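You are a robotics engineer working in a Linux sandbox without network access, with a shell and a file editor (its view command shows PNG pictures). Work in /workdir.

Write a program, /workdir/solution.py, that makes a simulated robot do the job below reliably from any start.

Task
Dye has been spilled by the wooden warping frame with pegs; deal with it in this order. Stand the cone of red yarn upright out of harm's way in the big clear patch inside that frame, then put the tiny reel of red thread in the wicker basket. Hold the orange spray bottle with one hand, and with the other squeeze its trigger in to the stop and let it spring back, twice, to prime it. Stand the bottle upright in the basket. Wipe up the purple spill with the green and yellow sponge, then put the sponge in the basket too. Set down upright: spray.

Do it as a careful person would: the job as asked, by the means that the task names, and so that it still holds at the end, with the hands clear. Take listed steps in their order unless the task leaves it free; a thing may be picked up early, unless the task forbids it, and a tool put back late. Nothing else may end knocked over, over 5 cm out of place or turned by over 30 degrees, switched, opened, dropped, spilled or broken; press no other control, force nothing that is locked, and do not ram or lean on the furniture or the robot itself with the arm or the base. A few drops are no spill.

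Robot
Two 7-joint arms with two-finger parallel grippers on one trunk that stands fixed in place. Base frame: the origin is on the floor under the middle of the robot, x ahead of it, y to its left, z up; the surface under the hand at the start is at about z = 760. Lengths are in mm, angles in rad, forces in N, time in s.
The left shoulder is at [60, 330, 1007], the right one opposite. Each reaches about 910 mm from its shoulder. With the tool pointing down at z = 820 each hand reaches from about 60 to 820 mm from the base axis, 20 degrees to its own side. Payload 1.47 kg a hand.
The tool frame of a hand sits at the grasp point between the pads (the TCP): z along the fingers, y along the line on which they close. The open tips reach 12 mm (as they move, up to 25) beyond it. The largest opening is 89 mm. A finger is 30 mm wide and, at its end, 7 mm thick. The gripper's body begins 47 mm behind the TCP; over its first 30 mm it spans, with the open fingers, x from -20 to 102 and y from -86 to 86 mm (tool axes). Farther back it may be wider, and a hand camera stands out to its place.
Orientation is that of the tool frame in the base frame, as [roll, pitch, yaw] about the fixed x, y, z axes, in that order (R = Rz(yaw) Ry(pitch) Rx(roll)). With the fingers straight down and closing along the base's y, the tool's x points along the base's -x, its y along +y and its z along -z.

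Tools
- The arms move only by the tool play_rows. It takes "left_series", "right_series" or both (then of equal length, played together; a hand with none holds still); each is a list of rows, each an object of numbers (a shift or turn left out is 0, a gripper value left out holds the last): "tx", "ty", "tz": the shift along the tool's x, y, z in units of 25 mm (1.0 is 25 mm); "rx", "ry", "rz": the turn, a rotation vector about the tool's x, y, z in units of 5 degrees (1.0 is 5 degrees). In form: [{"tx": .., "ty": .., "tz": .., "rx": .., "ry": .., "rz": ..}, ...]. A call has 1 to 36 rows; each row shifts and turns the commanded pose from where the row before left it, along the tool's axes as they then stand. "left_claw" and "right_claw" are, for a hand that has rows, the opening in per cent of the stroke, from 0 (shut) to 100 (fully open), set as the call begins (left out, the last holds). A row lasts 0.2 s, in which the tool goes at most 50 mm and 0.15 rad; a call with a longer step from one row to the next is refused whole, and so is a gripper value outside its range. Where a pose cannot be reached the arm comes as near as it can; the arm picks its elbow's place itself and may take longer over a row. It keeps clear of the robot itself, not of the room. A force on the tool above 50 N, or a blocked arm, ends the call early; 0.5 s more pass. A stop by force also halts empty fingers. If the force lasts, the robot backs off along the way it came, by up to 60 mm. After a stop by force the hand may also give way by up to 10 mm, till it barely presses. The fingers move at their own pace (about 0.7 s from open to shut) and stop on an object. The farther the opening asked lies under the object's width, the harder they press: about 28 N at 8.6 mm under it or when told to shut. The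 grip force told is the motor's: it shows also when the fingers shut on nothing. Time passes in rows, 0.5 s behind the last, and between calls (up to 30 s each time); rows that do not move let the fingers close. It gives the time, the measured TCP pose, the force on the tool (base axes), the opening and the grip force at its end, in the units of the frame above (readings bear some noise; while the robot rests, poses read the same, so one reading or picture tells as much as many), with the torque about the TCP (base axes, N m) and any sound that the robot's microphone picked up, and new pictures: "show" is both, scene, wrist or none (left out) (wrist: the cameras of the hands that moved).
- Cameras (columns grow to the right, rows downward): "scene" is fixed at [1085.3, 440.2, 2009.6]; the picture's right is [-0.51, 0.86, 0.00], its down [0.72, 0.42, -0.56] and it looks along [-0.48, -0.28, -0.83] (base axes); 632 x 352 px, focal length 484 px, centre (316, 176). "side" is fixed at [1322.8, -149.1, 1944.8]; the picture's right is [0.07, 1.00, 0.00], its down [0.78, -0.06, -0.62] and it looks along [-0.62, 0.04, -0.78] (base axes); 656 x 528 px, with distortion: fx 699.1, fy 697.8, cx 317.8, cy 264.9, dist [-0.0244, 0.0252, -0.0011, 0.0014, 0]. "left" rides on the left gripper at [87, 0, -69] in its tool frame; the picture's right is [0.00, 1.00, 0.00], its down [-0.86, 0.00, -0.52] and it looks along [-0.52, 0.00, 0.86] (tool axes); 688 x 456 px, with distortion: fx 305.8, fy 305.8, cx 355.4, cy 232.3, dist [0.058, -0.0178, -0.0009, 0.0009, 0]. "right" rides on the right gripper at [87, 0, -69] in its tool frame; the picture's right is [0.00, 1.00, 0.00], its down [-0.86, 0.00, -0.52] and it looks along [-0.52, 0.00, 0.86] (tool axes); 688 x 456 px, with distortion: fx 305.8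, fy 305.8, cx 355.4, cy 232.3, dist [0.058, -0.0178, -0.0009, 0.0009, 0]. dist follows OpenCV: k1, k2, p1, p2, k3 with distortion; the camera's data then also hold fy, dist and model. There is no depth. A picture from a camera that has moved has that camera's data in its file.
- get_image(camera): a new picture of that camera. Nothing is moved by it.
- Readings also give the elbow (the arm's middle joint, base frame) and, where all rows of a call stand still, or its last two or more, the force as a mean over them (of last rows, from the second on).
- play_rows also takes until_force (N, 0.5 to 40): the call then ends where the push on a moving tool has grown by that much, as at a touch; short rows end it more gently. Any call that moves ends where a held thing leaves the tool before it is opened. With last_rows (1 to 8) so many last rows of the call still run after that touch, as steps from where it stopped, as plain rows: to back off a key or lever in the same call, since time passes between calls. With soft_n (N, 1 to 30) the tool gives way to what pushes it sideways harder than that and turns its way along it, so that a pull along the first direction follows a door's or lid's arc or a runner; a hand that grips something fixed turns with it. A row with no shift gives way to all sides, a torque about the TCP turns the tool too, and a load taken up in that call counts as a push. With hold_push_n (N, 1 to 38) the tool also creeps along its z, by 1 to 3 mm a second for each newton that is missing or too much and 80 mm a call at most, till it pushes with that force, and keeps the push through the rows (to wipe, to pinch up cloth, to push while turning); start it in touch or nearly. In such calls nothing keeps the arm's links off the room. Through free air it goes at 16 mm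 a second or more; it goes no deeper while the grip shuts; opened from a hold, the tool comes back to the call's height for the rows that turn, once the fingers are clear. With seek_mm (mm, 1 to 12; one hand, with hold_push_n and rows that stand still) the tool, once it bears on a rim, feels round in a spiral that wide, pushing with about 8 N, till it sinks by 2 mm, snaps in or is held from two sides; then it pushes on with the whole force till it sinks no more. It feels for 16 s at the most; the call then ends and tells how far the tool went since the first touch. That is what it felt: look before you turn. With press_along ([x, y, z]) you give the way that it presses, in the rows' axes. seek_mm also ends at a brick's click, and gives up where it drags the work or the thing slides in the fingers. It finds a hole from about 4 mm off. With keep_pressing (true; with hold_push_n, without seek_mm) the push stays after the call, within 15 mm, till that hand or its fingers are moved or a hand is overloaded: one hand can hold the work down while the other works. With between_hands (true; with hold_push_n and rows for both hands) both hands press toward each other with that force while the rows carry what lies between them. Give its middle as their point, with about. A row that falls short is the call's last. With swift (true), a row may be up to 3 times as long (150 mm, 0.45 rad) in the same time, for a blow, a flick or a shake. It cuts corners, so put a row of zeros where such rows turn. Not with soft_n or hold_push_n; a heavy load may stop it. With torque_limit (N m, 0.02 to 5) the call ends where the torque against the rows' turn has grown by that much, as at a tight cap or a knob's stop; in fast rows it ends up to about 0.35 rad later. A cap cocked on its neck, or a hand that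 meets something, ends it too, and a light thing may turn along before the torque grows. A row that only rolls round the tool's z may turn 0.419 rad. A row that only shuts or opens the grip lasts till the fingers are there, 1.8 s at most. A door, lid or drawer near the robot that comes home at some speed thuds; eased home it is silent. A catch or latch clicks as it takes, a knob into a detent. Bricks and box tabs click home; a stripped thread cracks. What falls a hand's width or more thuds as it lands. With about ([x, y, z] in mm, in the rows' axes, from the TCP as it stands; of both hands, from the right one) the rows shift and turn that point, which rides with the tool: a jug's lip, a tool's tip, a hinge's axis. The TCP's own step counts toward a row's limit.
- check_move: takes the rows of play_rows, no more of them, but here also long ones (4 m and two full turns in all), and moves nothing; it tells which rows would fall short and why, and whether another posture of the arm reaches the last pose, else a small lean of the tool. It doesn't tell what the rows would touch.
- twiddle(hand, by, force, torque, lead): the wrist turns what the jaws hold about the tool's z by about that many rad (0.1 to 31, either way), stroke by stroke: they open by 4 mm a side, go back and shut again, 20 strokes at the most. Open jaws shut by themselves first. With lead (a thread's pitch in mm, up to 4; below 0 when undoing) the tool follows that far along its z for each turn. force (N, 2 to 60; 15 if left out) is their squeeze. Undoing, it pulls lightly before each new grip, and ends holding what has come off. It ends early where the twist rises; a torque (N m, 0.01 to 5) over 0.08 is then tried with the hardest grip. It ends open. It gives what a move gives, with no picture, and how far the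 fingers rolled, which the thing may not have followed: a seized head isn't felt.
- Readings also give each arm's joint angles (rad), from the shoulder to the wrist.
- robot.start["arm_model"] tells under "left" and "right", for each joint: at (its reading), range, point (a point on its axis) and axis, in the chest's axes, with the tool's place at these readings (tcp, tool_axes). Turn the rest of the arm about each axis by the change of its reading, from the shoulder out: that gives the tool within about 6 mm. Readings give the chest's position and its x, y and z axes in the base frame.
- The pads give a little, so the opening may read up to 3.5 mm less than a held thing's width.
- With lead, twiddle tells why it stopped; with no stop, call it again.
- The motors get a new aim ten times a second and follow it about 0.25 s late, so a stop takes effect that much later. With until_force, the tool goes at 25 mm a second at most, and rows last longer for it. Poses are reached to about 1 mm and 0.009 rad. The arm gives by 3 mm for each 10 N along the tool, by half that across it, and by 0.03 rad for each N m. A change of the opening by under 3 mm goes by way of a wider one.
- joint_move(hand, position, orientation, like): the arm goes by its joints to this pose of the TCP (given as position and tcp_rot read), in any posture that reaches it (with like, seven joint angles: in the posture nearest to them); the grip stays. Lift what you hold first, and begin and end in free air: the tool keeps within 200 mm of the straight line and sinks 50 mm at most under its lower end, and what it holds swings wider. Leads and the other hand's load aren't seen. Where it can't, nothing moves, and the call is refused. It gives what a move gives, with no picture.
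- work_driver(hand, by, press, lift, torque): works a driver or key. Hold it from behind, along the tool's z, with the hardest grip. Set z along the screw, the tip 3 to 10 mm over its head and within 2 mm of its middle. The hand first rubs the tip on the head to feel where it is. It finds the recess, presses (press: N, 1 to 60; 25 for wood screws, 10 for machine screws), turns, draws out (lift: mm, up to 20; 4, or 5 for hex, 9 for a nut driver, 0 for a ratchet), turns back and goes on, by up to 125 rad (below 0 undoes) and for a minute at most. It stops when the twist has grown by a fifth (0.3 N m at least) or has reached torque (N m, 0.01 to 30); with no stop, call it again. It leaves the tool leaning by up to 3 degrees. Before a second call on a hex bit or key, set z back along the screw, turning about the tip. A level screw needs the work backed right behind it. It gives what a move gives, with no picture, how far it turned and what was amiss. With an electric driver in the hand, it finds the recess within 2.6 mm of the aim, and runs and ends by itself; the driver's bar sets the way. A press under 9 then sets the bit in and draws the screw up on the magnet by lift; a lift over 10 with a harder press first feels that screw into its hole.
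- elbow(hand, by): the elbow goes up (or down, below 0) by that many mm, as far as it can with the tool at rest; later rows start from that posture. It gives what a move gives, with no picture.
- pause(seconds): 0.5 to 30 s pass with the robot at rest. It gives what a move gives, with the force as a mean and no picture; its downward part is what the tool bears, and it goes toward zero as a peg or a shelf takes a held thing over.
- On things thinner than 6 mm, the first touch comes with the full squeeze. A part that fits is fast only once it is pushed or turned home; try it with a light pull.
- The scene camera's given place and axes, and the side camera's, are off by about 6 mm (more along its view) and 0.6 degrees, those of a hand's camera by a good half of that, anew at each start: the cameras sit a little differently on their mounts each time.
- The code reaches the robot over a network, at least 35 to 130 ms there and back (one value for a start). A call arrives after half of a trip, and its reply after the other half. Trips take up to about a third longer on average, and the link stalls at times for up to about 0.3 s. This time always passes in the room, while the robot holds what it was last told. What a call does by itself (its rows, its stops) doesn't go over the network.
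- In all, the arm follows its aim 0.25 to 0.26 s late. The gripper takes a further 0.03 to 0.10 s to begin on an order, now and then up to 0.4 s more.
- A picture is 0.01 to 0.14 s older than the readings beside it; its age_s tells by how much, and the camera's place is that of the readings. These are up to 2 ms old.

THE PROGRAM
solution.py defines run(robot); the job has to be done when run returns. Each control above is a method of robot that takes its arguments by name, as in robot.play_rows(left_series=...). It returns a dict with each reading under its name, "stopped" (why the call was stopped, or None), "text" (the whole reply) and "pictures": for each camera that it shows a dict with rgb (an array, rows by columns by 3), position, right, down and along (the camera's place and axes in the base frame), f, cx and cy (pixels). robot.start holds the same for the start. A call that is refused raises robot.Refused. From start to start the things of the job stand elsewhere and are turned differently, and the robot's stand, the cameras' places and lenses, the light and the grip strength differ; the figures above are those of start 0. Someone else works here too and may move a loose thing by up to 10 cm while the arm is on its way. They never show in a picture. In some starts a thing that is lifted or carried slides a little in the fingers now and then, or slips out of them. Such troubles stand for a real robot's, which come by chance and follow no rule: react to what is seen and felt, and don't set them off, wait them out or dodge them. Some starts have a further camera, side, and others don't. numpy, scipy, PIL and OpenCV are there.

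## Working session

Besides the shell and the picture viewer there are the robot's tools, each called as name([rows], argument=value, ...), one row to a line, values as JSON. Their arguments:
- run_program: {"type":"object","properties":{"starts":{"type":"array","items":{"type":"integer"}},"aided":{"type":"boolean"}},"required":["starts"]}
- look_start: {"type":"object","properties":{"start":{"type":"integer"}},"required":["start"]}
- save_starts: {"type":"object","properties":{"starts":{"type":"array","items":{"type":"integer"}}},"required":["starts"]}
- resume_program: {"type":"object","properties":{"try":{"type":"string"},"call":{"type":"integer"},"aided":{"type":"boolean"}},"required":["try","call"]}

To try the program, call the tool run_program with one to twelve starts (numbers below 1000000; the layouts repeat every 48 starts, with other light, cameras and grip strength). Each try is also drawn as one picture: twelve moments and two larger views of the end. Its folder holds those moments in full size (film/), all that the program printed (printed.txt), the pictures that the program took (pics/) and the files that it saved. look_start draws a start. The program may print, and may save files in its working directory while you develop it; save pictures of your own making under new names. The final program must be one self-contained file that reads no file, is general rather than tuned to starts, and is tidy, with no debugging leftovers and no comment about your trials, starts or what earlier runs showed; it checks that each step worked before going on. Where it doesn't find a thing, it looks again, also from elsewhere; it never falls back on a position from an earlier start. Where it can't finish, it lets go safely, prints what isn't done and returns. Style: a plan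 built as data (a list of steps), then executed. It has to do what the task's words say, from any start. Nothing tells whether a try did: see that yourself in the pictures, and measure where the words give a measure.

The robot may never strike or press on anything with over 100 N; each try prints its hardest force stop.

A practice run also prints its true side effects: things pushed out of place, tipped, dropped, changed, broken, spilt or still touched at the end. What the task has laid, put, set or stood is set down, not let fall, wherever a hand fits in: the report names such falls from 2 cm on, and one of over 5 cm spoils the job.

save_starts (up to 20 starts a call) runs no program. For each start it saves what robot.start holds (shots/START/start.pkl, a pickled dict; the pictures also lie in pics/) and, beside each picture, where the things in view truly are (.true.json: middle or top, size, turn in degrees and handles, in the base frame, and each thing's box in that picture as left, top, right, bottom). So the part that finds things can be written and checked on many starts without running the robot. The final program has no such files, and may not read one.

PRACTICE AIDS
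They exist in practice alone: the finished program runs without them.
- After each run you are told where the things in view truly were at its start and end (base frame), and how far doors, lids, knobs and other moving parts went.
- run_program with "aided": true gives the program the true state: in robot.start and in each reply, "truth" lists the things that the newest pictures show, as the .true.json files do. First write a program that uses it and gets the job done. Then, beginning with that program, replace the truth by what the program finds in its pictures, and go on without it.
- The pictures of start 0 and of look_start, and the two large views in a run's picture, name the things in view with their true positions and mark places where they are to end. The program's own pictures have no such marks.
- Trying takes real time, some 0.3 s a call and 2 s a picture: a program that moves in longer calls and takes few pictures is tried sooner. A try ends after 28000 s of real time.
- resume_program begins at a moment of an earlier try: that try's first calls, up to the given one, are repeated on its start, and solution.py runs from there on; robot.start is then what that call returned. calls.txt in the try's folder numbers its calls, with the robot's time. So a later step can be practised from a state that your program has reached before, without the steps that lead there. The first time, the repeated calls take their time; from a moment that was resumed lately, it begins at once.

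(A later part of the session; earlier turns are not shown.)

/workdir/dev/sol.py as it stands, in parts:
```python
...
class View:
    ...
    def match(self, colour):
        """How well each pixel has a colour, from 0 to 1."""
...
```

run_program(starts=[1,2,3,4,6,7], aided=true)

```text
start 1: the program ran to its end; ended at 410 s after 231 calls; force stops 0; side effects: sponge was laid on the spill, not wiped over it; picture: runs/012_start1/film.png
truly, at the start (base frame, mm): small yarn cone middle [412.0, -28.0, 847.0], turned 103.0 degrees; space inside the warping board top [800.0, 120.0, 760.0], turned -90.0 degrees; thread spool middle [506.0, -148.0, 781.0], turned -147.0 degrees; wicker basket middle [436.0, 306.0, 805.0], turned 69.0 degrees; stain remover spray middle [397.0, -426.0, 872.0], turned -28.0 degrees; stain remover spray trigger middle [370.0, -412.0, 940.0], turned to -0.0 degrees (shut 0.0, open 20.0); basket top [436.0, 306.0, 768.0], turned 69.0 degrees; sponge middle [444.0, 130.0, 776.0]
truly, at the end (base frame, mm): small yarn cone middle [799.0, 76.0, 847.0], turned 162.0 degrees; space inside the warping board top [800.0, 120.0, 760.0], turned -90.0 degrees; thread spool middle [457.0, 256.0, 789.0], turned -167.0 degrees; wicker basket middle [436.0, 306.0, 805.0], turned 69.0 degrees; stain remover spray middle [348.0, -27.0, 872.0], turned 60.0 degrees; stain remover spray trigger middle [333.0, -53.0, 940.0], turned to -0.0 degrees (shut 0.0, open 20.0); basket top [436.0, 306.0, 768.0], turned 69.0 degrees; sponge middle [444.0, 130.0, 776.0]
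truly, parts that move: stain remover spray trigger turns from 0 (shut) to 20 (open) degrees: -0 at the start, -0 to -0 on the way, -0 at the end
, 255, 790] e[-3, -1, 0]  
  #223 t=394 l 2r {'left_claw': 78.7} at [351, 509, 1100] tilt 0 w 70.1 g 0 F [0.1, -0.3, -0.2] el [-53, 397, 1275] [fingers <take <take_for]  
  #224 t=400 l 29r  at [360, -7, 1045] tilt 10 w 70.1 g 0 F [0.5, -0.3, -0.6] el [108, 356, 1302] [move <travel <take]  
  #225 image left [view <look <_dlook <take]
     look ('left',) 1.1s: basket[431, 305, 804] e[-5, -1, 0] a3; sponge[440, 127, 776] e[-4, -3, 0] a1  
  #226 t=402 l 1r  at [360, -7, 1045] tilt 10 w 70.1 g 0 F [0.0, 0.0, 0.7] el [108, 356, 1302] [move <back_off <take]  
  #227 t=408 l 29r  at [352, 510, 1101] tilt 0 w 70.1 g 0 F [-0.2, -0.4, -0.3] el [-54, 398, 1278] [move <travel <park]  
  #228 image scene [view <look <_dlook <survey]
  #229 image left [view <look <_dlook <survey]
  #230 image right [view <look <_dlook <survey]
     look ('scene', 'left', 'right') 0.4s: cone[798, 74, 847] e[-1, -2, 0]; bottle[365, 1, 872] e[17, 28, 0] a177; basket[431, 305, 804] e[-5, -1, 0] a3; sponge[440, 127, 776] e[-4, -3, 0] a1; reel[454, 255, 790] e[-3, -1, 0]  
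Traceback (most recent call last):
  File "solution.py", line 1424, in run
    try: _plain_run(_Log(robot))
         ~~~~~~~~~~^^^^^^^^^^^^^
  File "solution.py", line 1337, in run
    if not carry_out(room, *step):
           ~~~~~~~~~^^^^^^^^^^^^^
  File "solution.py", line 1420, in carry_out
    print('==',text); t=_time.process_time(); r=_carry(room,text,*a)
                                                ~~~~~~^^^^^^^^^^^^^^
  File "solution.py", line 1326, in carry_out
    action(room, *details)
    ~~~~~~^^^^^^^^^^^^^^^^
  File "solution.py", line 1206, in prime
    arm = fetch(room, shape, need)
  File "solution.py", line 1063, in fetch
    take_for(room, shape, need) or take_for(room, shape, placing(room, on_table(room, shape)))
    ~~~~~~~~^^^^^^^^^^^^^^^^^^^
  File "solution.py", line 1072, in take_for
    if arm.reaches([*room.route(arm, arm.aim, shifted(tool, 70 * hold.way_out(at)), None), tool]):
       ~~~~~~~~~~~^^^^^^^^^^^^^^^^^^^^^^^^^^^^^^^^^^^^^^^^^^^^^^^^^^^^^^^^^^^^^^^^^^^^^^^^^^^^^^^
  File "solution.py", line 706, in reaches
    return "every row is in reach" in self.robot.check_move(**{f"{self.side}_series": rows})["text"]
                                      ~~~~~~~~~~~~~~~~~~~~~^^^^^^^^^^^^^^^^^^^^^^^^^^^^^^^^^
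  File "solution.py", line 1376, in call
    if _S['n']>_MAX: raise RuntimeError('too many calls')
                     ^^^^^^^^^^^^^^^^^^^^^^^^^^^^^^^^^^^^
RuntimeError: too many calls

start 2: the program ran to its end; ended at 299 s after 231 calls; force stops 0; side effects: sponge was laid on the spill, not wiped over it; picture: runs/012_start2/film.png
truly, at the start (base frame, mm): small yarn cone middle [481.0, 14.0, 847.0], turned 162.0 degrees; space inside the warping board top [800.0, 70.0, 760.0], turned -90.0 degrees; thread spool middle [561.0, -248.0, 781.0], turned -158.0 degrees; wicker basket middle [410.0, 232.0, 805.0], turned -100.0 degrees; stain remover spray middle [494.0, -426.0, 872.0], turned -10.0 degrees; stain remover spray trigger middle [463.0, -420.0, 940.0], turned to -0.0 degrees (shut 0.0, open 20.0); basket top [410.0, 232.0, 768.0], turned -100.0 degrees; sponge middle [381.0, -44.0, 776.0]
truly, at the end (base frame, mm): small yarn cone middle [814.0, 57.0, 847.0], turned 162.0 degrees; space inside the warping board top [800.0, 70.0, 760.0], turned -90.0 degrees; thread spool middle [454.0, 265.0, 789.0], turned -137.0 degrees; wicker basket middle [410.0, 232.0, 805.0], turned -100.0 degrees; stain remover spray middle [494.0, -426.0, 872.0], turned -10.0 degrees; stain remover spray trigger middle [463.0, -420.0, 940.0], turned to -0.0 degrees (shut 0.0, open 20.0); basket top [410.0, 232.0, 768.0], turned -100.0 degrees; sponge middle [381.0, -44.0, 776.0]
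truly, parts that move: stain remover spray trigger turns from 0 (shut) to 20 (open) degrees: -0 at the start, -0 to -0 on the way, -0 at the end
     look ('scene', 'left', 'right') 0.7s: cone[816, 66, 847] e[2, 9, 0]; bottle[489, -425, 872] e[-5, 1, 0] a-1; basket[411, 232, 804] e[1, 0, 0] a-0; sponge[385, -47, 776] e[4, -3, 0] a-0  
  #224 t=291 r 2r {'right_claw': 78.7} at [351, -510, 1101] tilt 0 w 69.8 g 0 F [0.3, 0.0, 0.2] el [-44, -366, 1281] [fingers <take <take_for]  
  #225 t=294 r 13r  at [496, -426, 1045] tilt 20 w 69.8 g 0 F [-0.3, 0.0, 0.0] el [-7, -406, 1290] [move <travel <take]  
  #226 image right [view <look <_dlook <take]
     look ('right',) 0.6s: sponge[385, -47, 776] e[4, -3, 0] a-0  
  #227 t=295 r 1r  at [496, -426, 1045] tilt 20 w 69.8 g 0 F [-1.4, 0.5, 0.3] el [-7, -406, 1290] [move <back_off <take]  
  #228 t=299 r 13r  at [350, -510, 1100] tilt 1 w 69.8 g 0 F [0.7, 0.3, 0.0] el [-45, -366, 1282] [move <travel <park]  
  #229 image scene [view <look <_dlook <survey]
  #230 image left [view <look <_dlook <survey]
Traceback (most recent call last):
  File "solution.py", line 1424, in run
    try: _plain_run(_Log(robot))
         ~~~~~~~~~~^^^^^^^^^^^^^
  File "solution.py", line 1337, in run
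    if not carry_out(room, *step):
           ~~~~~~~~~^^^^^^^^^^^^^
  File "solution.py", line 1420, in carry_out
    print('==',text); t=_time.process_time(); r=_carry(room,text,*a)
                                                ~~~~~~^^^^^^^^^^^^^^
  File "solution.py", line 1326, in carry_out
    action(room, *details)
    ~~~~~~^^^^^^^^^^^^^^^^
  File "solution.py", line 1206, in prime
    arm = fetch(room, shape, need)
  File "solution.py", line 1059, in fetch
    room.find(shape)
    ~~~~~~~~~^^^^^^^
  File "solution.py", line 874, in find
    self.survey()
    ~~~~~~~~~~~^^
  File "solution.py", line 855, in survey
    return self.look("scene", *SIDES)
           ~~~~~~~~~^^^^^^^^^^^^^^^^^
  File "solution.py", line 1392, in _dlook
    t=_time.process_time(); v=_look(room,*cams,**k)
                              ~~~~~^^^^^^^^^^^^^^^^
  File "solution.py", line 800, in look
    views = [self.view(camera, (pictures or {}).get(camera)) for camera in cameras]
             ~~~~~~~~~^^^^^^^^^^^^^^^^^^^^^^^^^^^^^^^^^^^^^^
  File "solution.py", line 793, in view
    picture = picture or self.robot.get_image(camera=camera)["pictures"][camera]
                         ~~~~~~~~~~~~~~~~~~~~^^^^^^^^^^^^^^^
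  File "solution.py", line 1376, in call
    if _S['n']>_MAX: raise RuntimeError('too many calls')
                     ^^^^^^^^^^^^^^^^^^^^^^^^^^^^^^^^^^^^
RuntimeError: too many calls

start 3: the program ran to its end; ended at 401 s after 214 calls; force stops 0; side effects: none; picture: runs/012_start3/film.png
truly, at the start (base frame, mm): small yarn cone middle [554.0, 41.0, 847.0], turned -59.0 degrees; space inside the warping board top [800.0, 70.0, 760.0], turned -90.0 degrees; thread spool middle [393.0, 93.0, 781.0], turned 64.0 degrees; wicker basket middle [383.0, 254.0, 805.0], turned -180.0 degrees; stain remover spray middle [476.0, -368.0, 872.0], turned 63.0 degrees; stain remover spray trigger middle [462.0, -395.0, 940.0], turned to -0.0 degrees (shut 0.0, open 20.0); basket top [383.0, 254.0, 768.0], turned -180.0 degrees; sponge middle [411.0, -175.0, 776.0]; taut yarn hank middle [676.0, -50.0, 813.0], turned -90.0 degrees
truly, at the end (base frame, mm): small yarn cone middle [821.0, 42.0, 847.0], turned -43.0 degrees; space inside the warping board top [800.0, 70.0, 760.0], turned -90.0 degrees; thread spool middle [338.0, 297.0, 789.0], turned 67.0 degrees; wicker basket middle [381.0, 254.0, 805.0], turned 180.0 degrees; stain remover spray middle [349.0, 210.0, 880.0], turned 134.0 degrees; stain remover spray trigger middle [370.0, 188.0, 948.0], turned to -0.0 degrees (shut 0.0, open 20.0); basket top [381.0, 254.0, 768.0], turned 180.0 degrees; sponge middle [402.0, 262.0, 784.0]
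truly, parts that move: stain remover spray trigger turns from 0 (shut) to 20 (open) degrees: -0 at the start, -0 to 20 on the way, -0 at the end

     look ('left',) 0.1s: sponge[379, 11, 776] e[4, 0, 0] a-0  
  #196 t=366 l 10r {'until_force': 6.0} at [370, 5, 800] tilt 10 w 83.4 g 0 F [-0.1, 0.9, -0.4] el [126, 225, 1276] [move <feel <take]  
  #197 image left [view <look <_dlook <take]
     look ('left',) 0.1s: sponge[378, 11, 776] e[3, 0, 0] a0  
  #198 t=368 l 2r {'left_claw': 42.7} at [371, 5, 804] tilt 10 w 39.5 g 8 F [-0.9, 1.2, 5.9] el [126, 224, 1277] [fingers <take <take_for]  
  #199 t=370 l 5r  at [369, 5, 824] tilt 10 w 39.2 g 5 F [-0.3, 0.4, -0.2] el [121, 236, 1284] [move <take <take_for]  
  #201 t=376 l 22r  at [391, 260, 1055] tilt 10 w 39.2 g 5 F [1.2, -0.2, 0.3] el [23, 439, 1282] [move <travel <set_down]  
  #202 image left [view <look <_dlook <set_down]
     look ('left',) 0.2s: basket[386, 254, 804] e[5, 0, 0] a-0; sponge*[398, 268, 1031] e[2, 3, 9] a-1; reel[343, 296, 790] e[4, -1, 0]  (refit 20440->29327 q0.76->0.92 d[1, 1, -8] a0)
  #204 t=378 l 4r  at [395, 257, 1026] tilt 10 w 39.2 g 5 F [0.5, -0.1, -0.4] el [27, 435, 1282] [move <travel <set_down]  
  #205 image left [view <look <_dlook <set_down]
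     look ('left',) 0.1s: basket[386, 254, 804] e[5, 0, 0] a-0; sponge*[403, 264, 1001] e[3, 2, 9] a-1; reel[342, 296, 790] e[3, -1, 0]  (refit 20859->29652 q0.77->0.92 d[2, 2, -7] a1)
  #207 t=381 l 5r  at [395, 257, 1024] tilt 10 w 39.2 g 5 F [-1.4, -0.3, -0.1] el [25, 436, 1282] [move <travel <set_down]  
  #208 t=389 l 36r {'until_force': 4.0} at [394, 256, 850] tilt 10 w 39.2 g 6 F [1.5, 1.3, -0.1] el [73, 388, 1297] [move <set_down <put]  
  #209 t=390 l 4r {'until_force': 4.0} at [393, 258, 830] tilt 10 w 39.2 g 6 F [1.5, 0.4, 1.0] el [84, 371, 1302] [move <set_down <put]  
  #210 t=392 l 8r {'until_force': 3.0} at [396, 257, 817] tilt 10 w 39.6 g 6 F [1.1, 0.3, 2.6] el [94, 354, 1303] [move <set_down <put]  
  #211 t=394 l 2r {'left_claw': 74.2} at [396, 257, 815] tilt 10 w 66.5 g 0 F [-0.3, 0.8, 0.0] el [95, 352, 1303] [fingers <let_go <set_down]  
  #212 t=397 l 15r  at [396, 256, 1030] tilt 10 w 66.5 g 0 F [0.0, 0.1, 1.2] el [26, 438, 1282] [move <back_off <set_down]  
  #213 image left [view <look <_dlook <set_down]
     look ('left',) 0.8s: bottle[353, 208, 880] e[4, -2, 0] a-2; basket[386, 254, 804] e[5, 0, 0] a-0; sponge[407, 262, 791] e[5, 0, 7] a-0; reel[342, 296, 790] e[4, -1, 0]  
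   done cpu 9s dye 0 patch [819, 40, 760]
The job is done.
  #214 t=400 l 9r  at [348, 509, 1097] tilt 0 w 66.5 g 0 F [-0.3, 0.4, -0.4] el [-61, 438, 1256] [move <travel <park]

start 4: the program ran to its end; ended at 327 s after 231 calls; force stops 0; side effects: sponge was laid on the spill, not wiped over it; picture: runs/012_start4/film.png
truly, at the start (base frame, mm): small yarn cone middle [439.0, 61.0, 847.0], turned -135.0 degrees; space inside the warping board top [750.0, 120.0, 760.0], turned -90.0 degrees; thread spool middle [291.0, -218.0, 781.0], turned -164.0 degrees; wicker basket middle [391.0, 274.0, 805.0], turned -143.0 degrees; stain remover spray middle [455.0, -392.0, 872.0], turned 30.0 degrees; stain remover spray trigger middle [428.0, -408.0, 940.0], turned to -0.0 degrees (shut 0.0, open 20.0); basket top [391.0, 274.0, 768.0], turned -143.0 degrees; sponge middle [303.0, -66.0, 776.0]; taut yarn hank middle [626.0, 0.0, 813.0], turned -90.0 degrees
truly, at the end (base frame, mm): small yarn cone middle [746.0, 85.0, 847.0], turned -150.0 degrees; space inside the warping board top [750.0, 120.0, 760.0], turned -90.0 degrees; thread spool middle [382.0, 222.0, 789.0], turned 158.0 degrees; wicker basket middle [391.0, 274.0, 805.0], turned -143.0 degrees; stain remover spray middle [455.0, -392.0, 872.0], turned 30.0 degrees; stain remover spray trigger middle [428.0, -408.0, 940.0], turned to -0.0 degrees (shut 0.0, open 20.0); basket top [391.0, 274.0, 768.0], turned -143.0 degrees; sponge middle [303.0, -66.0, 776.0]
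truly, parts that move: stain remover spray trigger turns from 0 (shut) to 20 (open) degrees: -0 at the start, -0 to -0 on the way, -0 at the end
70.1 g 0 F [0.4, 0.1, 0.7] el [-27, -314, 1293] [fingers <take <take_for]  
  #223 t=320 r 18r  at [463, -390, 1044] tilt 10 w 70.1 g 0 F [0.3, -0.2, -0.2] el [0, -366, 1297] [move <travel <take]  
  #224 image right [view <look <_dlook <take]
     look ('right',) 0.4s: sponge[299, -72, 776] e[-4, -6, 0] a-2  
  #225 t=321 r 1r  at [462, -390, 1044] tilt 10 w 70.1 g 0 F [0.2, 0.4, 0.4] el [2, -365, 1296] [move <back_off <take]  
  #226 t=325 r 18r  at [351, -509, 1099] tilt 0 w 70.1 g 0 F [0.5, 0.5, 0.9] el [-27, -318, 1291] [move <travel <park]  
  #227 image scene [view <look <_dlook <survey]
  #228 image left [view <look <_dlook <survey]
  #229 image right [view <look <_dlook <survey]
     look ('scene', 'left', 'right') 0.4s: cone[747, 81, 847] e[1, -4, 0]; bottle[455, -394, 872] e[0, -2, 0] a3; basket[388, 274, 804] e[-3, 0, 0] a1; sponge[299, -72, 776] e[-4, -6, 0] a-2; reel[379, 221, 790] e[-3, -1, 0]  
Traceback (most recent call last):
  File "solution.py", line 1424, in run
    try: _plain_run(_Log(robot))
         ~~~~~~~~~~^^^^^^^^^^^^^
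  File "solution.py", line 1337, in run
    if not carry_out(room, *step):
           ~~~~~~~~~^^^^^^^^^^^^^
  File "solution.py", line 1420, in carry_out
    print('==',text); t=_time.process_time(); r=_carry(room,text,*a)
                                                ~~~~~~^^^^^^^^^^^^^^
  File "solution.py", line 1326, in carry_out
    action(room, *details)
    ~~~~~~^^^^^^^^^^^^^^^^
  File "solution.py", line 1206, in prime
    arm = fetch(room, shape, need)
  File "solution.py", line 1063, in fetch
    take_for(room, shape, need) or take_for(room, shape, placing(room, on_table(room, shape)))
                                   ~~~~~~~~^^^^^^^^^^^^^^^^^^^^^^^^^^^^^^^^^^^^^^^^^^^^^^^^^^^
  File "solution.py", line 1073, in take_for
    take(room, arm, hold, at)
    ~~~~^^^^^^^^^^^^^^^^^^^^^
  File "solution.py", line 972, in take
    arm.fingers(hold.grip.opening)
    ~~~~~~~~~~~^^^^^^^^^^^^^^^^^^^
  File "solution.py", line 746, in fingers
    self.play([{"tx": 0.0}] * 2, **{f"{self.side}_claw": min(100.0, opening / 0.89)})
    ~~~~~~~~~^^^^^^^^^^^^^^^^^^^^^^^^^^^^^^^^^^^^^^^^^^^^^^^^^^^^^^^^^^^^^^^^^^^^^^^^
  File "solution.py", line 712, in play
    reply = self.robot.play_rows(**{f"{self.side}_series": rows}, **options)
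  File "solution.py", line 1376, in call
    if _S['n']>_MAX: raise RuntimeError('too many calls')
                     ^^^^^^^^^^^^^^^^^^^^^^^^^^^^^^^^^^^^
RuntimeError: too many calls

start 6: the program ran to its end; ended at 262 s after 167 calls; force stops 0; side effects: stain spray is still touched; sponge was laid on the spill, not wiped over it; picture: runs/012_start6/film.png
truly, at the start (base frame, mm): small yarn cone middle [475.0, -52.0, 847.0], turned 2.0 degrees; space inside the warping board top [750.0, 20.0, 760.0], turned -90.0 degrees; thread spool middle [280.0, -282.0, 781.0], turned -74.0 degrees; wicker basket middle [388.0, 165.0, 805.0], turned 175.0 degrees; stain remover spray middle [425.0, -367.0, 872.0], turned 81.0 degrees; stain remover spray trigger middle [420.0, -398.0, 940.0], turned to -0.0 degrees (shut 0.0, open 20.0); basket top [388.0, 165.0, 768.0], turned 175.0 degrees; sponge middle [328.0, -86.0, 776.0]; taut yarn hank middle [626.0, -100.0, 813.0], turned -90.0 degrees
truly, at the end (base frame, mm): small yarn cone middle [749.0, -16.0, 847.0], turned 2.0 degrees; space inside the warping board top [750.0, 20.0, 760.0], turned -90.0 degrees; thread spool middle [347.0, 129.0, 789.0], turned -138.0 degrees; wicker basket middle [388.0, 165.0, 805.0], turned 175.0 degrees; stain remover spray middle [447.0, -47.0, 904.0], turned 0.0 degrees; stain remover spray trigger middle [409.0, -48.0, 968.0], turned to -0.0 degrees (shut 0.0, open 20.0); basket top [388.0, 165.0, 768.0], turned 175.0 degrees; sponge middle [328.0, -86.0, 776.0]; taut yarn hank middle [626.0, -100.0, 813.0], turned -90.0 degrees; yarn end middle [755.0, 7.0, 770.0]; yarn end middle [762.0, 32.0, 769.0]
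truly, parts that move: stain remover spray trigger turns from 0 (shut) to 20 (open) degrees: -0 at the start, -0 to -0 on the way, -0 at the end; yarn scale tare button slides from 0 (shut) to 2 (open) mm: -0 at the start, -0 to -0 on the way, -0 at the end
t=240 r 2r {'right_claw': 100.0} at [450, -140, 939] tilt 90 w 88.7 g 0 F [-0.2, -0.5, -0.4] el [135, -610, 1078] [fingers <prime <carry_out]  
  #152 t=240 r 1r  at [455, -138, 941] tilt 90 w 88.7 g 0 F [-0.1, -0.1, 0.0] el [138, -610, 1076] [move <prime <carry_out]  
  #153 t=242 r 6r  at [457, -136, 1140] tilt 90 w 88.7 g 0 F [0.8, -0.2, 0.8] el [100, -593, 1140] [move <prime <carry_out]  
  #154 t=246 r 15r  at [350, -510, 1099] tilt 0 w 88.7 g 0 F [0.5, 0.0, -0.3] el [-55, -493, 1229] [move <travel <park]  
prime the spray bottle: the bottle is not where the hand should hold it
  #155 t=247 r 2r {'right_claw': 99.7} at [350, -510, 1099] tilt 0 w 88.7 g 0 F [-0.1, -0.2, 0.5] el [-56, -491, 1226] [fingers <recover <carry_out]  
  #156 t=248 r 1r  at [350, -510, 1099] tilt 0 w 88.7 g 0 F [0.2, 0.3, 0.4] el [-56, -491, 1226] [move <back_off <recover]  
  #157 image scene [view <look <_dlook <survey]
  #158 image left [view <look <_dlook <survey]
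  #159 image right [view <look <_dlook <survey]
     look ('scene', 'left', 'right') 0.4s: cone[745, -18, 847] e[-4, -2, 0]; bottle*[450, -47, 897] e[3, 0, -7] Tsl6; basket[387, 168, 804] e[-1, 3, 0] a0; sponge[327, -83, 776] e[-1, 3, 0] a0; reel[344, 131, 790] e[-3, 2, 0]  (refit 3324->3348 q0.89->0.87 d[0, 0, -1] a0)
  #160 t=250 l 3r  at [438, -48, 1028] tilt 18 w 24.2 g 24 F [0.4, 0.1, -5.3] el [95, 277, 1298] [move <travel <prime]  
  #161 t=251 r 2r {'right_claw': 100.0} at [350, -510, 1099] tilt 0 w 88.7 g 0 F [1.1, -0.5, -0.5] el [-56, -491, 1226] [fingers <prime <carry_out]  
  #162 t=254 r 16r  at [457, -137, 937] tilt 91 w 88.7 g 0 F [-1.1, 0.3, 0.4] el [135, -616, 1040] [move <prime <carry_out]  
  #163 image right [view <prime <carry_out <carry_out]
  #164 t=256 r 2r {'right_claw': 100.0} at [457, -138, 938] tilt 91 w 88.7 g 0 F [-0.5, -0.4, -0.2] el [135, -616, 1042] [fingers <prime <carry_out]  
  #165 t=256 r 1r  at [454, -138, 943] tilt 91 w 88.7 g 0 F [1.0, -0.3, -0.1] el [129, -618, 1044] [move <prime <carry_out]  
  #166 t=258 r 6r  at [453, -137, 1144] tilt 90 w 88.7 g 0 F [0.3, -0.1, -0.3] el [104, -605, 1109] [move <prime <carry_out]  
  #167 t=262 r 14r  at [351, -511, 1099] tilt 0 w 88.7 g 0 F [0.3, 0.5, 0.5] el [-55, -498, 1223] [move <travel <park]  
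prime the spray bottle: the bottle is not where the hand should hold it
   FAILED cpu 13s dye 4676 patch [753, -14, 760]
Not done: prime the spray bottle; stand the spray bottle in the basket; wipe up the spill; put the sponge in the basket

start 7: the program ran to its end; ended at 227 s after 136 calls; force stops 0; side effects: stain spray tipped; sponge was laid on the spill, not wiped over it; picture: runs/012_start7/film.png
truly, at the start (base frame, mm): small yarn cone middle [535.0, 69.0, 847.0], turned -79.0 degrees; space inside the warping board top [800.0, 70.0, 760.0], turned -90.0 degrees; thread spool middle [377.0, 99.0, 781.0], turned -113.0 degrees; wicker basket middle [460.0, 230.0, 805.0], turned -90.0 degrees; stain remover spray middle [507.0, -261.0, 872.0], turned 158.0 degrees; stain remover spray trigger middle [535.0, -273.0, 940.0], turned to -0.0 degrees (shut 0.0, open 20.0); basket top [460.0, 230.0, 768.0], turned -90.0 degrees; sponge middle [368.0, -55.0, 776.0]; taut yarn hank middle [676.0, -50.0, 813.0], turned -90.0 degrees
truly, at the end (base frame, mm): small yarn cone middle [790.0, 40.0, 847.0], turned -64.0 degrees; space inside the warping board top [800.0, 70.0, 760.0], turned -90.0 degrees; thread spool middle [499.0, 287.0, 782.0], turned -49.0 degrees; wicker basket middle [459.0, 239.0, 805.0], turned -89.0 degrees; stain remover spray middle [507.0, 36.0, 782.0], turned -156.0 degrees; stain remover spray trigger middle [507.0, 110.0, 776.0], turned to -0.0 degrees (shut 0.0, open 20.0); basket top [459.0, 239.0, 768.0], turned -89.0 degrees; sponge middle [368.0, -55.0, 776.0]
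truly, parts that move: stain remover spray trigger turns from 0 (shut) to 20 (open) degrees: -0 at the start, -0 to -0 on the way, -0 at the end
y]
  #119 image left [view <look <_dlook <survey]
  #120 image right [view <look <_dlook <survey]
     look ('scene', 'left', 'right') 3.9s: cone[793, 40, 847] e[3, 0, 0]; basket[459, 229, 804] e[0, -10, 0] a-1; sponge[371, -52, 776] e[3, 3, 0] a0  
  #121 image scene [view <look <_dlook <survey]
  #122 image left [view <look <_dlook <survey]
  #123 image right [view <look <_dlook <survey]
     look ('scene', 'left', 'right') 3.9s: cone[793, 40, 847] e[3, 0, 0]; bottle[504, 38, 782] sl95 e[-3, 2, 0] Tsl95; basket[459, 229, 804] e[0, -10, 0] a-1; sponge[371, -52, 776] e[3, 3, 0] a0  
prime the spray bottle: the spray bottle could not be taken
  #124 t=206 l 2r {'left_claw': 99.8} at [350, 509, 1101] tilt 0 w 88.8 g 0 F [0.4, 0.4, -0.5] el [-54, 405, 1273] [fingers <recover <carry_out]  
  #125 t=207 l 1r  at [350, 509, 1101] tilt 0 w 88.8 g 0 F [-0.3, -0.4, -0.5] el [-54, 405, 1273] [move <back_off <recover]  
  #126 t=208 r 2r {'right_claw': 61.8} at [352, -510, 1100] tilt 0 w 54.9 g 0 F [0.4, 0.6, 0.7] el [-54, -486, 1234] [fingers <recover <carry_out]  
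  #127 t=209 r 1r  at [352, -510, 1100] tilt 0 w 54.9 g 0 F [0.3, -0.1, -1.0] el [-54, -486, 1234] [move <back_off <recover]  
  #128 image scene [view <look <_dlook <survey]
  #129 image left [view <look <_dlook <survey]
  #130 image right [view <look <_dlook <survey]
     look ('scene', 'left', 'right') 3.8s: cone[793, 40, 847] e[3, 0, 0]; basket[459, 229, 804] e[0, -10, 0] a-1; sponge[371, -52, 776] e[3, 3, 0] a0  
  #131 image scene [view <look <_dlook <survey]
  #132 image left [view <look <_dlook <survey]
  #133 image right [view <look <_dlook <survey]
     look ('scene', 'left', 'right') 3.9s: cone[793, 40, 847] e[3, 0, 0]; basket[459, 229, 804] e[0, -10, 0] a-1; sponge[371, -52, 776] e[3, 3, 0] a0  
  #134 t=222 l 18r  at [478, 54, 1070] tilt 15 w 88.8 g 0 F [0.4, 0.2, 0.0] el [79, 339, 1303] [move <travel <look_at]  
  #135 image left [view <look <_dlook <look_at]
     look ('left',) 1.1s: bottle[510, 38, 782] sl95 e[3, 2, 0] Tsl95; basket[461, 237, 804] e[2, -2, 0] a-0; sponge[374, -54, 776] e[6, 1, 0] a-1; reel[498, 284, 782] sl90 e[-1, -3, 0] Tsl90  
  #136 t=227 l 18r  at [349, 512, 1101] tilt 0 w 88.8 g 0 F [-0.3, -0.2, 0.0] el [-56, 398, 1273] [move <travel <park]  
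prime the spray bottle: the spray bottle could not be taken
   FAILED cpu 40s dye 5000 patch [794, 41, 760]
Not done: prime the spray bottle; stand the spray bottle in the basket; wipe up the spill; put the sponge in the basket
```

```bash
cd /workdir; cat > dev/log.sh <<'E'
#!/bin/bash
# log.sh run from to
grep -v " image " /workdir/runs/$1/printed.txt | sed -e 's/ el \[[^]]*\]//' -e "s/'until_force'/uf/" | awk -v a=${2:-0} -v b=${3:-9999} '{ if (match($0,/^  #[0-9]+/)) n=substr($0,4,RLENGTH-3)+0; if (n>=a && n<=b) print }' | cut -c1-${4:-270}
E
chmod +x dev/log.sh; dev/log.sh 012_start7 28 118
```

```text
  #34 t=68 l 18r  at [359, 114, 1072] tilt 15 w 88.8 g 0 F [0.5, -1.3, 0.0] [move <travel <look_at]  
     look ('left',) 0.1s: basket[459, 228, 804] e[-1, -2, 0] a1; sponge[371, -52, 776] e[3, 3, 0] a-0; reel[380, 100, 782] e[3, 1, 0]  
  #36 t=74 l 18r  at [352, 512, 1101] tilt 0 w 88.8 g 0 F [0.2, -0.4, 0.1] [move <travel <park]  
  #38 t=76 r 2r {'right_claw': 67.4} at [351, -509, 1100] tilt 0 w 60.1 g 0 F [1.2, -0.2, 0.6] [fingers <take <take_for]  
  #39 t=81 r 22r  at [374, 89, 1029] tilt 30 w 60.1 g 0 F [-0.4, 0.2, 0.4] [move <travel <take]  
     look ('right',) 0.1s: basket[460, 230, 804] e[0, 0, 0] a1; sponge[371, -50, 776] e[3, 5, 0] a-1; reel[380, 101, 782] e[3, 2, 0]  
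  #41 t=82 r 1r  at [374, 90, 1030] tilt 30 w 60.1 g 0 F [-0.3, -0.3, 0.0] [move <take <take_for]  
  #42 t=90 r 36r {uf: 6.0} at [374, 90, 857] tilt 30 w 60.1 g 0 F [-0.2, -0.2, -0.7] [move <feel <take]  
  #43 t=91 r 1r {uf: 6.0} at [375, 90, 853] tilt 30 w 60.1 g 0 F [-0.2, -0.4, -0.1] [move <feel <take]  
     look ('right',) 0.1s: basket[462, 228, 804] e[2, -2, 0] a0; reel[380, 101, 782] e[3, 2, 0]  
  #45 t=94 r 10r {uf: 6.0} at [373, 91, 804] tilt 30 w 60.1 g 0 F [0.2, -0.3, 0.0] [move <feel <take]  
     look ('right',) 0.5s: basket[462, 228, 804] e[2, -2, 0] a1; reel[379, 100, 782] e[2, 1, 0]  
  #47 t=95 r 1r {uf: 6.0} at [371, 90, 804] tilt 30 w 60.1 g 0 F [0.2, 0.9, 0.1] [move <feel <take]  
  #48 t=96 r 2r {'right_claw': 0.0} at [371, 90, 803] tilt 30 w 27.2 g 28 F [1.2, -0.2, 0.2] [fingers <take <take_for]  
  #49 t=98 r 5r  at [372, 90, 829] tilt 30 w 27.2 g 28 F [-0.1, -0.8, -0.2] [move <take <take_for]  
  #51 t=102 r 15r  at [490, 262, 906] tilt 30 w 0.0 g 23 F [0.5, -0.4, -0.9] [move <travel <set_down] STOP stopped in row 15 (right hand): the held thing left the tool; the commanded pose is now the measured one 
put the reel of red thread in the basket: the reel of red thread is not in the hand
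  #52 t=103 l 2r {'left_claw': 99.8} at [352, 511, 1101] tilt 0 w 88.8 g 0 F [-0.3, 0.2, 0.1] [fingers <recover <carry_out]  
  #53 t=104 l 1r  at [352, 511, 1101] tilt 0 w 88.8 g 0 F [0.1, 0.3, 0.3] [move <back_off <recover]  
  #54 t=105 r 2r {'right_claw': 61.8} at [490, 262, 906] tilt 30 w 55.0 g 0 F [0.0, 0.6, -0.3] [fingers <recover <carry_out]  
  #55 t=108 r 9r  at [490, 262, 1030] tilt 30 w 55.0 g 0 F [-0.3, -0.1, -0.4] [move <back_off <recover]  
  #56 t=113 r 22r  at [350, -510, 1100] tilt 0 w 55.0 g 0 F [-0.1, -0.1, 0.4] [move <travel <park]  
     look ('scene', 'left', 'right') 1.0s: cone[793, 40, 847] e[3, 0, 0]; bottle[513, -256, 872] e[6, 5, 0] a3; basket[462, 228, 804] e[2, -2, 0] a1; sponge[371, -50, 776] e[3, 5, 0] a-1  
     look ('scene', 'left', 'right') 0.8s: cone[793, 40, 847] e[3, 0, 0]; bottle[513, -256, 872] e[6, 5, 0] a3; basket[462, 228, 804] e[2, -2, 0] a1; sponge[371, -50, 776] e[3, 5, 0] a-1  
  #63 t=120 l 18r  at [354, 118, 1070] tilt 15 w 88.8 g 0 F [-0.5, -0.7, -0.7] [move <travel <look_at]  
     look ('left',) 0.2s: basket[459, 229, 804] e[-1, -1, 0] a0; sponge[371, -52, 776] e[3, 3, 0] a0; reel[511, 280, 782] sl90 e[-1, -3, -9] Tsl53  
   done cpu 7s dye 5000 patch [794, 41, 760]
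== prime the spray bottle
  #65 t=124 l 18r  at [350, 510, 1100] tilt 0 w 88.8 g 0 F [-0.2, -0.1, -0.6] [move <travel <park]  
     look ('scene', 'left', 'right') 0.7s: cone[793, 40, 847] e[3, 0, 0]; bottle[513, -256, 872] e[6, 5, 0] a3; basket[459, 229, 804] e[-1, -1, 0] a0; sponge[371, -52, 776] e[3, 3, 0] a0  
  #70 t=128 r 2r {'right_claw': 78.7} at [350, -510, 1100] tilt 0 w 69.9 g 0 F [0.0, 0.0, -0.4] [fingers <take <take_for]  
  #71 t=130 r 11r  at [503, -252, 1044] tilt 10 w 69.9 g 0 F [-0.7, -0.2, 0.5] [move <travel <take]  
     look ('right',) 0.8s: bottle[506, -262, 872] e[-1, -1, 0] a1; basket[459, 229, 804] e[-1, -1, 0] a0  
  #73 t=132 r 1r  at [495, -258, 1045] tilt 10 w 69.9 g 0 F [-0.6, -0.9, 0.0] [move <take <take_for]  
  #74 t=134 r 5r {uf: 6.0} at [496, -258, 1021] tilt 10 w 69.9 g 0 F [-0.7, 0.5, 0.2] [move <feel <take]  
     look ('right',) 0.1s: bottle[504, -262, 872] e[-3, -1, 0] a1; basket[459, 229, 804] e[-1, -1, 0] a0  
  #76 t=137 r 10r {uf: 6.0} at [494, -259, 975] tilt 10 w 69.9 g 0 F [-0.5, 0.5, 0.3] [move <feel <take]  
     look ('right',) 0.6s: bottle[506, -264, 872] e[-1, -3, 0] a2  
  #78 t=138 r 1r {uf: 6.0} at [496, -261, 975] tilt 10 w 69.9 g 0 F [0.0, 0.1, 0.0] [move <feel <take]  
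  #79 t=140 r 2r {'right_claw': 0.0} at [496, -261, 975] tilt 10 w 23.9 g 28 F [0.0, 1.1, 0.4] [fingers <take <take_for]  
  #80 t=141 r 5r  at [497, -261, 1003] tilt 10 w 25.5 g 1 F [-0.2, 0.9, 1.3] [move <take <take_for]  
prime the spray bottle: the spray bottle is not in the hand
  #81 t=142 l 2r {'left_claw': 99.8} at [350, 510, 1101] tilt 0 w 88.8 g 0 F [0.3, -0.2, 0.0] [fingers <recover <carry_out]  
  #82 t=143 l 1r  at [350, 510, 1101] tilt 0 w 88.8 g 0 F [-0.2, -0.3, 1.3] [move <back_off <recover]  
  #83 t=145 r 2r {'right_claw': 61.8} at [497, -261, 1002] tilt 10 w 54.8 g 0 F [-0.2, 0.9, -0.1] [fingers <recover <carry_out]  
  #84 t=146 r 3r  at [496, -260, 1030] tilt 10 w 54.8 g 0 F [0.3, -0.4, 0.3] [move <back_off <recover]  
  #85 t=149 r 11r  at [350, -510, 1101] tilt 0 w 54.8 g 0 F [0.5, 0.6, 0.5] [move <travel <park]  
     look ('scene', 'left', 'right') 0.6s: cone[793, 40, 847] e[3, 0, 0]; bottle[506, -264, 872] e[0, -1, 0] a0; basket[459, 229, 804] e[-1, -1, 0] a0; sponge[371, -52, 776] e[3, 3, 0] a0  
  #90 t=152 r 2r {'right_claw': 78.7} at [350, -510, 1101] tilt 0 w 69.9 g 0 F [-0.6, -0.1, -0.3] [fingers <take <take_for]  
  #91 t=155 r 11r  at [498, -261, 1045] tilt 10 w 69.9 g 0 F [-0.3, 0.6, -0.6] [move <travel <take]  
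     look ('right',) 0.6s: bottle[504, -264, 872] e[-2, -1, 0] a0; basket[459, 229, 804] e[-1, -1, 0] a0  
  #93 t=157 r 1r  at [495, -262, 1045] tilt 10 w 69.9 g 0 F [-0.6, 0.1, 0.0] [move <take <take_for]  
  #94 t=158 r 5r {uf: 6.0} at [493, -261, 1020] tilt 10 w 69.9 g 0 F [0.5, 0.0, 0.4] [move <feel <take]  
     look ('right',) 0.1s: bottle[504, -264, 872] e[-2, -1, 0] a1; basket[459, 229, 804] e[-1, -1, 0] a0  
  #96 t=161 r 10r {uf: 6.0} at [493, -261, 976] tilt 10 w 69.9 g 0 F [0.3, -0.6, -0.2] [move <feel <take]  
     look ('right',) 0.6s: bottle[507, -264, 872] e[1, -1, 0] a-1  
  #98 t=163 r 1r {uf: 6.0} at [497, -260, 976] tilt 10 w 69.9 g 0 F [0.5, 0.5, 0.2] [move <feel <take]  
  #99 t=165 r 2r {'right_claw': 0.0} at [497, -260, 975] tilt 10 w 23.9 g 28 F [0.0, -0.5, 0.4] [fingers <take <take_for]  
  #100 t=166 r 5r  at [498, -261, 1000] tilt 10 w 23.9 g 28 F [-0.3, -0.6, -5.2] [move <take <take_for]  
  #102 t=170 r 15r  at [474, -3, 1004] tilt 10 w 0.0 g 23 F [-1.8, 2.4, -0.6] [move <travel <set_down] STOP stopped in row 14 (right hand): the held thing left the tool; the commanded pose is now the measured one 
prime the spray bottle: the spray bottle is not in the hand
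  #103 t=171 l 2r {'left_claw': 99.8} at [350, 509, 1101] tilt 0 w 88.8 g 0 F [0.1, -1.1, -0.3] [fingers <recover <carry_out]  
  #104 t=172 l 1r  at [350, 509, 1101] tilt 0 w 88.8 g 0 F [-0.1, -0.6, 0.7] [move <back_off <recover]  
  #105 t=174 r 2r {'right_claw': 61.8} at [476, -7, 1004] tilt 10 w 54.9 g 0 F [0.8, -0.4, 0.2] [fingers <recover <carry_out]  
  #106 t=175 r 2r  at [476, -7, 1030] tilt 10 w 54.9 g 0 F [0.7, -0.1, -0.2] [move <back_off <recover]  
  #107 t=179 r 17r  at [352, -510, 1100] tilt 0 w 54.9 g 0 F [0.6, -0.2, -0.4] [move <travel <park]  
     look ('scene', 'left', 'right') 3.0s: cone[793, 40, 847] e[3, 0, 0]; basket[459, 229, 804] e[0, -10, 0] a-1; sponge[371, -52, 776] e[3, 3, 0] a0  
     look ('scene', 'left', 'right') 3.4s: cone[793, 40, 847] e[3, 0, 0]; bottle[504, 38, 782] sl95 e[-3, 2, 0] Tsl95; basket[459, 229, 804] e[0, -10, 0] a-1; sponge[371, -52, 776] e[3, 3, 0] a0  
prime the spray bottle: the spray bottle could not be taken
  #114 t=190 l 2r {'left_claw': 99.8} at [350, 509, 1101] tilt 0 w 88.8 g 0 F [0.6, 0.1, 0.6] [fingers <recover <carry_out]  
  #115 t=191 l 1r  at [350, 509, 1101] tilt 0 w 88.8 g 0 F [-0.3, 0.5, -0.4] [move <back_off <recover]  
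  #116 t=192 r 2r {'right_claw': 61.8} at [352, -510, 1100] tilt 0 w 54.9 g 0 F [0.9, -0.4, 0.0] [fingers <recover <carry_out]  
  #117 t=193 r 1r  at [352, -510, 1100] tilt 0 w 54.9 g 0 F [0.3, 0.4, -0.3] [move <back_off <recover]  
     look ('scene', 'left', 'right') 3.9s: cone[793, 40, 847] e[3, 0, 0]; basket[459, 229, 804] e[0, -10, 0] a-1; sponge[371, -52, 776] e[3, 3, 0] a0  
     look ('scene', 'left', 'right') 3.9s: cone[793, 40, 847] e[3, 0, 0]; bottle[504, 38, 782] sl95 e[-3, 2, 0] Tsl95; basket[459, 229, 804] e[0, -10, 0] a-1; sponge[371, -52, 776] e[3, 3, 0] a0  
prime the spray bottle: the spray bottle could not be taken
```

```bash
cd /workdir; dev/log.sh 012_start6 55 110; for s in 1 2 4 6 7; do echo; echo $s; ls runs/012_start$s/pics | grep png | tr '\n' ' ' | sed 's/.png//g' | cut -c1-700; done
```

```text
  #58 t=111 r 2r {'right_claw': 78.7} at [352, -511, 1100] tilt 0 w 70.1 g 0 F [-0.1, -0.6, 0.5] [fingers <take <take_for]  
  #59 t=117 r 24r  at [425, -356, 1045] tilt 10 w 70.1 g 0 F [-0.2, -0.1, -0.6] [move <travel <take]  
     look ('right',) 1.0s: bottle[427, -354, 872] e[2, 13, 0] a179  
  #61 t=118 r 1r  at [425, -356, 1045] tilt 10 w 70.1 g 0 F [0.9, 0.2, -1.0] [move <back_off <take]  
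  #63 t=120 r 2r {'right_claw': 78.7} at [425, -356, 1045] tilt 10 w 70.1 g 0 F [0.3, -0.4, 0.3] [fingers <take <take_for]  
  #64 t=122 r 4r  at [424, -363, 1045] tilt 0 w 70.1 g 0 F [-0.3, 0.4, -0.9] [move <travel <take]  
     look ('right',) 0.1s: bottle[427, -349, 872] e[2, 18, 0] a176  
  #66 t=123 r 1r  at [425, -356, 1045] tilt 0 w 70.1 g 0 F [0.9, -0.1, 0.5] [move <take <take_for]  
  #67 t=124 r 6r {uf: 6.0} at [425, -357, 1020] tilt 0 w 70.1 g 0 F [-0.3, 0.5, -0.2] [move <feel <take]  
     look ('right',) 0.1s: bottle[427, -347, 872] e[2, 20, 0] a174  
  #69 t=127 r 10r {uf: 6.0} at [424, -356, 975] tilt 0 w 70.1 g 0 F [-0.2, 0.5, 0.1] [move <feel <take]  
     look ('right',) 0.1s: bottle[431, -341, 872] e[6, 26, 0] a177  
  #71 t=129 r 2r {uf: 6.0} at [428, -350, 975] tilt 0 w 70.1 g 0 F [0.7, -0.1, 0.9] [move <feel <take]  
  #72 t=130 r 2r {'right_claw': 0.0} at [428, -349, 975] tilt 0 w 24.0 g 24 F [1.4, 0.1, -0.6] [fingers <take <take_for]  
  #73 t=132 r 5r  at [428, -349, 1000] tilt 0 w 24.0 g 24 F [0.0, -0.2, -5.3] [move <take <take_for]  
  #75 t=137 r 22r  at [460, -39, 1003] tilt 0 w 24.0 g 24 F [0.5, -1.1, -5.9] [move <travel <set_down]  
     look ('right',) 0.3s: bottle*[467, -43, 905] sl4 e[23, -13, 5]; basket[387, 173, 804] e[-1, 8, 0] a1; sponge[328, -85, 776] e[0, 1, 0] a-0 HOLD CHANGED (refit 6618->8449 q0.73->0.89 d[-2, 1, 5] a4)
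  #78 t=141 r 8r  at [454, -14, 999] tilt 3 w 24.0 g 24 F [0.1, 0.0, -5.1] [move <travel <set_down]  
     look ('right',) 0.1s: bottle*[467, -14, 902] e[25, 0, 14] Tsl4; basket[386, 166, 804] e[-2, 1, 0] a0; reel[342, 132, 790] e[-5, 3, 0]  (refit 7650->8280 q0.75->0.81 d[3, 0, 3] a0)
  #81 t=143 r 4r  at [483, -44, 999] tilt 4 w 24.0 g 24 F [-0.3, -0.2, -5.5] [move <travel <set_down]  
     look ('right',) 0.2s: bottle*[498, -43, 902] e[25, 1, 14] Tsl4; basket[385, 167, 804] e[-3, 2, 0] a0; reel[343, 132, 790] e[-4, 3, 0]  (refit 7847->8531 q0.74->0.82 d[3, 0, 3] a0)
  #84 t=145 r 4r  at [453, -15, 999] tilt 4 w 24.0 g 23 F [1.4, -0.5, -5.9] [move <travel <set_down]  
     look ('right',) 0.2s: bottle*[467, -15, 902] e[25, 0, 14] Tsl4; basket[386, 168, 804] e[-2, 3, 0] a0; reel[342, 132, 790] e[-5, 3, 0]  (refit 7545->8261 q0.76->0.88 d[2, 0, -2] a0)
  #86 t=146 r 3r {uf: 4.0} at [456, -12, 985] tilt 4 w 24.0 g 24 F [-0.6, -0.7, -3.9] [move <set_down <fetch]  
  #87 t=148 r 15r {uf: 3.0} at [456, -12, 985] tilt 4 w 24.0 g 24 F [-0.6, 0.1, -4.0] [move <set_down <fetch] STOP stopped in row 3 (right hand): the force on the tool changed by as much as was asked; the commanded pose now l 
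  #88 t=149 r 2r {'right_claw': 61.8} at [455, -12, 985] tilt 4 w 54.8 g 0 F [0.5, -0.1, -0.4] [fingers <let_go <set_down]  
  #89 t=150 r 4r  at [454, -12, 1031] tilt 4 w 54.8 g 0 F [0.3, 0.1, -0.8] [move <back_off <set_down]  
     look ('right',) 0.1s: bottle[468, -13, 872] e[14, 1, 0] a-179; basket[386, 171, 804] e[-2, 6, 0] a-0; sponge[328, -85, 776] e[0, 1, 0] a-0; reel[343, 132, 790] e[-4, 3, 0]  
  #91 t=155 r 15r  at [349, -510, 1099] tilt 0 w 54.8 g 0 F [0.1, 0.1, -0.7] [move <travel <park]  
  #93 t=156 l 2r {'left_claw': 78.7} at [352, 511, 1099] tilt 0 w 70.4 g 0 F [-0.1, 0.8, -0.1] [fingers <take <take_for]  
  #94 t=160 l 16r  at [456, -15, 1047] tilt 10 w 70.4 g 0 F [0.2, -0.3, 0.0] [move <travel <take]  
     look ('left',) 0.7s: bottle[466, -11, 872] e[12, 3, 0] a-179; basket[386, 169, 804] e[-2, 4, 0] a0; sponge[327, -82, 776] e[-1, 4, 0] a1; reel[343, 133, 790] e[-4, 4, 0]  
  #96 t=162 l 1r  at [455, -10, 1048] tilt 10 w 70.4 g 0 F [0.4, -0.8, -0.2] [move <take <take_for]  
  #97 t=164 l 6r {uf: 6.0} at [458, -9, 1020] tilt 10 w 70.4 g 0 F [0.6, 0.2, 0.0] [move <feel <take]  
     look ('left',) 0.1s: bottle[467, -11, 872] e[13, 3, 0] a-178; basket[386, 169, 804] e[-2, 4, 0] a-1; sponge[327, -83, 776] e[-1, 3, 0] a0  
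  #99 t=166 l 10r {uf: 6.0} at [456, -12, 975] tilt 10 w 70.4 g 0 F [0.4, 0.2, -0.1] [move <feel <take]  
     look ('left',) 0.9s: bottle[469, -11, 872] e[15, 3, 0] a-179; basket[386, 169, 804] e[-2, 4, 0] a-1; sponge[327, -83, 776] e[-1, 3, 0] a0; reel[344, 131, 790] e[-3, 2, 0]  
  #101 t=168 l 1r {uf: 6.0} at [458, -12, 975] tilt 10 w 70.4 g 0 F [0.5, -0.3, -0.4] [move <feel <take]  
  #102 t=170 l 2r {'left_claw': 0.0} at [458, -12, 975] tilt 10 w 24.2 g 24 F [0.1, -0.6, 0.5] [fingers <take <take_for]  
  #103 t=171 l 5r  at [458, -12, 999] tilt 10 w 24.2 g 24 F [-0.1, -0.9, -5.6] [move <take <take_for]  
  #104 t=173 l 4r  at [438, -52, 999] tilt 10 w 24.2 g 24 F [-0.5, 0.3, -5.1] [move <travel <prime]  
  #105 t=174 r 2r {'right_claw': 100.0} at [349, -510, 1099] tilt 0 w 88.7 g 0 F [-0.7, 1.0, 0.2] [fingers <prime <carry_out]  
  #106 t=178 r 16r  at [451, -141, 938] tilt 90 w 88.7 g 0 F [-0.7, -0.7, -0.3] [move <prime <carry_out]  
  #108 t=179 r 3r  at [458, -113, 930] tilt 90 w 88.7 g 0 F [-0.4, 0.2, 0.5] [move <prime <carry_out]  
  #109 t=182 r 12r {uf: 6.0} at [458, -66, 931] tilt 90 w 88.7 g 0 F [0.6, -0.2, -0.4] [move <feel <prime] STOP stopped in row 11 (right hand): the force on the tool changed by as much as was asked; the commanded pose now  
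  #110 t=183 r 2r {'right_claw': 100.0} at [458, -66, 931] tilt 90 w 88.7 g 0 F [-0.5, -0.6, -0.6] [fingers <prime <carry_out]  

1
000_left 000_right 000_scene 000_side 005_scene 006_left 007_right 012_left 015_left 018_left 024_left 032_left 035_scene 036_left 037_right 043_left 047_left 049_left 056_left 064_left 067_scene 068_left 069_right 073_right 079_right 082_right 085_right 092_right 100_right 106_left 110_scene 111_left 112_right 117_left 120_scene 121_left 122_right 126_left 134_scene 135_left 136_right 140_left 144_scene 145_left 146_right 150_left 154_scene 155_left 156_right 160_left 164_scene 165_left 166_right 170_left 174_scene 175_left 176_right 180_left 188_scene 189_left 190_right 194_left 198_scene 199_left 200_right 204_left 208_scene 209_left 210_right 214_left 217_scene 218_left 219_right 223_lef

2
000_left 000_right 000_scene 000_side 005_scene 006_left 007_right 012_left 015_left 018_left 024_left 032_left 035_scene 036_left 037_right 042_right 047_right 049_right 057_right 066_right 069_scene 070_left 071_right 076_right 079_scene 080_left 081_right 085_right 089_scene 090_left 091_right 095_right 099_scene 100_left 101_right 105_right 109_scene 110_left 111_right 115_right 123_scene 124_left 125_right 129_right 133_scene 134_left 135_right 139_right 143_scene 144_left 145_right 149_right 153_scene 154_left 155_right 159_right 163_scene 164_left 165_right 169_right 177_scene 178_left 179_right 183_right 186_scene 187_left 188_right 192_right 195_scene 196_left 197_right 201_right 20

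4
000_left 000_right 000_scene 000_side 005_scene 006_left 007_right 012_left 015_left 018_left 024_left 032_left 035_scene 036_left 037_right 042_left 046_left 048_left 055_left 064_left 067_scene 068_left 069_right 074_right 077_scene 078_left 079_right 084_right 087_scene 088_left 089_right 093_right 097_scene 098_left 099_right 103_right 107_scene 108_left 109_right 113_right 121_scene 122_left 123_right 127_right 131_scene 132_left 133_right 137_right 141_scene 142_left 143_right 147_right 151_scene 152_left 153_right 157_right 161_scene 162_left 163_right 167_right 175_scene 176_left 177_right 181_right 184_scene 185_left 186_right 190_right 193_scene 194_left 195_right 199_right 202_sce

6
000_left 000_right 000_scene 000_side 005_scene 006_left 007_right 012_right 015_right 018_right 024_right 032_right 035_scene 036_left 037_right 042_left 047_left 049_left 056_left 065_left 068_scene 069_left 070_right 075_right 080_right 084_right 086_right 093_right 097_right 100_right 103_right 109_right 115_left 118_left 120_left 128_right 139_scene 140_left 141_right 145_right 155_scene 156_left 157_right 161_right 169_scene 170_left 171_right 175_right 183_scene 184_left 185_right 189_right 

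7
000_left 000_right 000_scene 000_side 005_scene 006_left 007_right 012_left 016_left 018_left 025_left 033_left 036_scene 037_left 038_right 039_scene 040_left 041_right 044_left 051_right 056_right 058_right 072_scene 073_left 074_right 075_scene 076_left 077_right 079_left 082_scene 083_left 084_right 088_right 092_right 094_right 105_scene 106_left 107_right 111_right 115_right 117_right 130_scene 131_left 132_right 133_scene 134_left 135_right 141_scene 142_left 143_right 144_scene 145_left 146_right 152_scene 153_left 154_right 155_scene 156_left 157_right 159_left 
```

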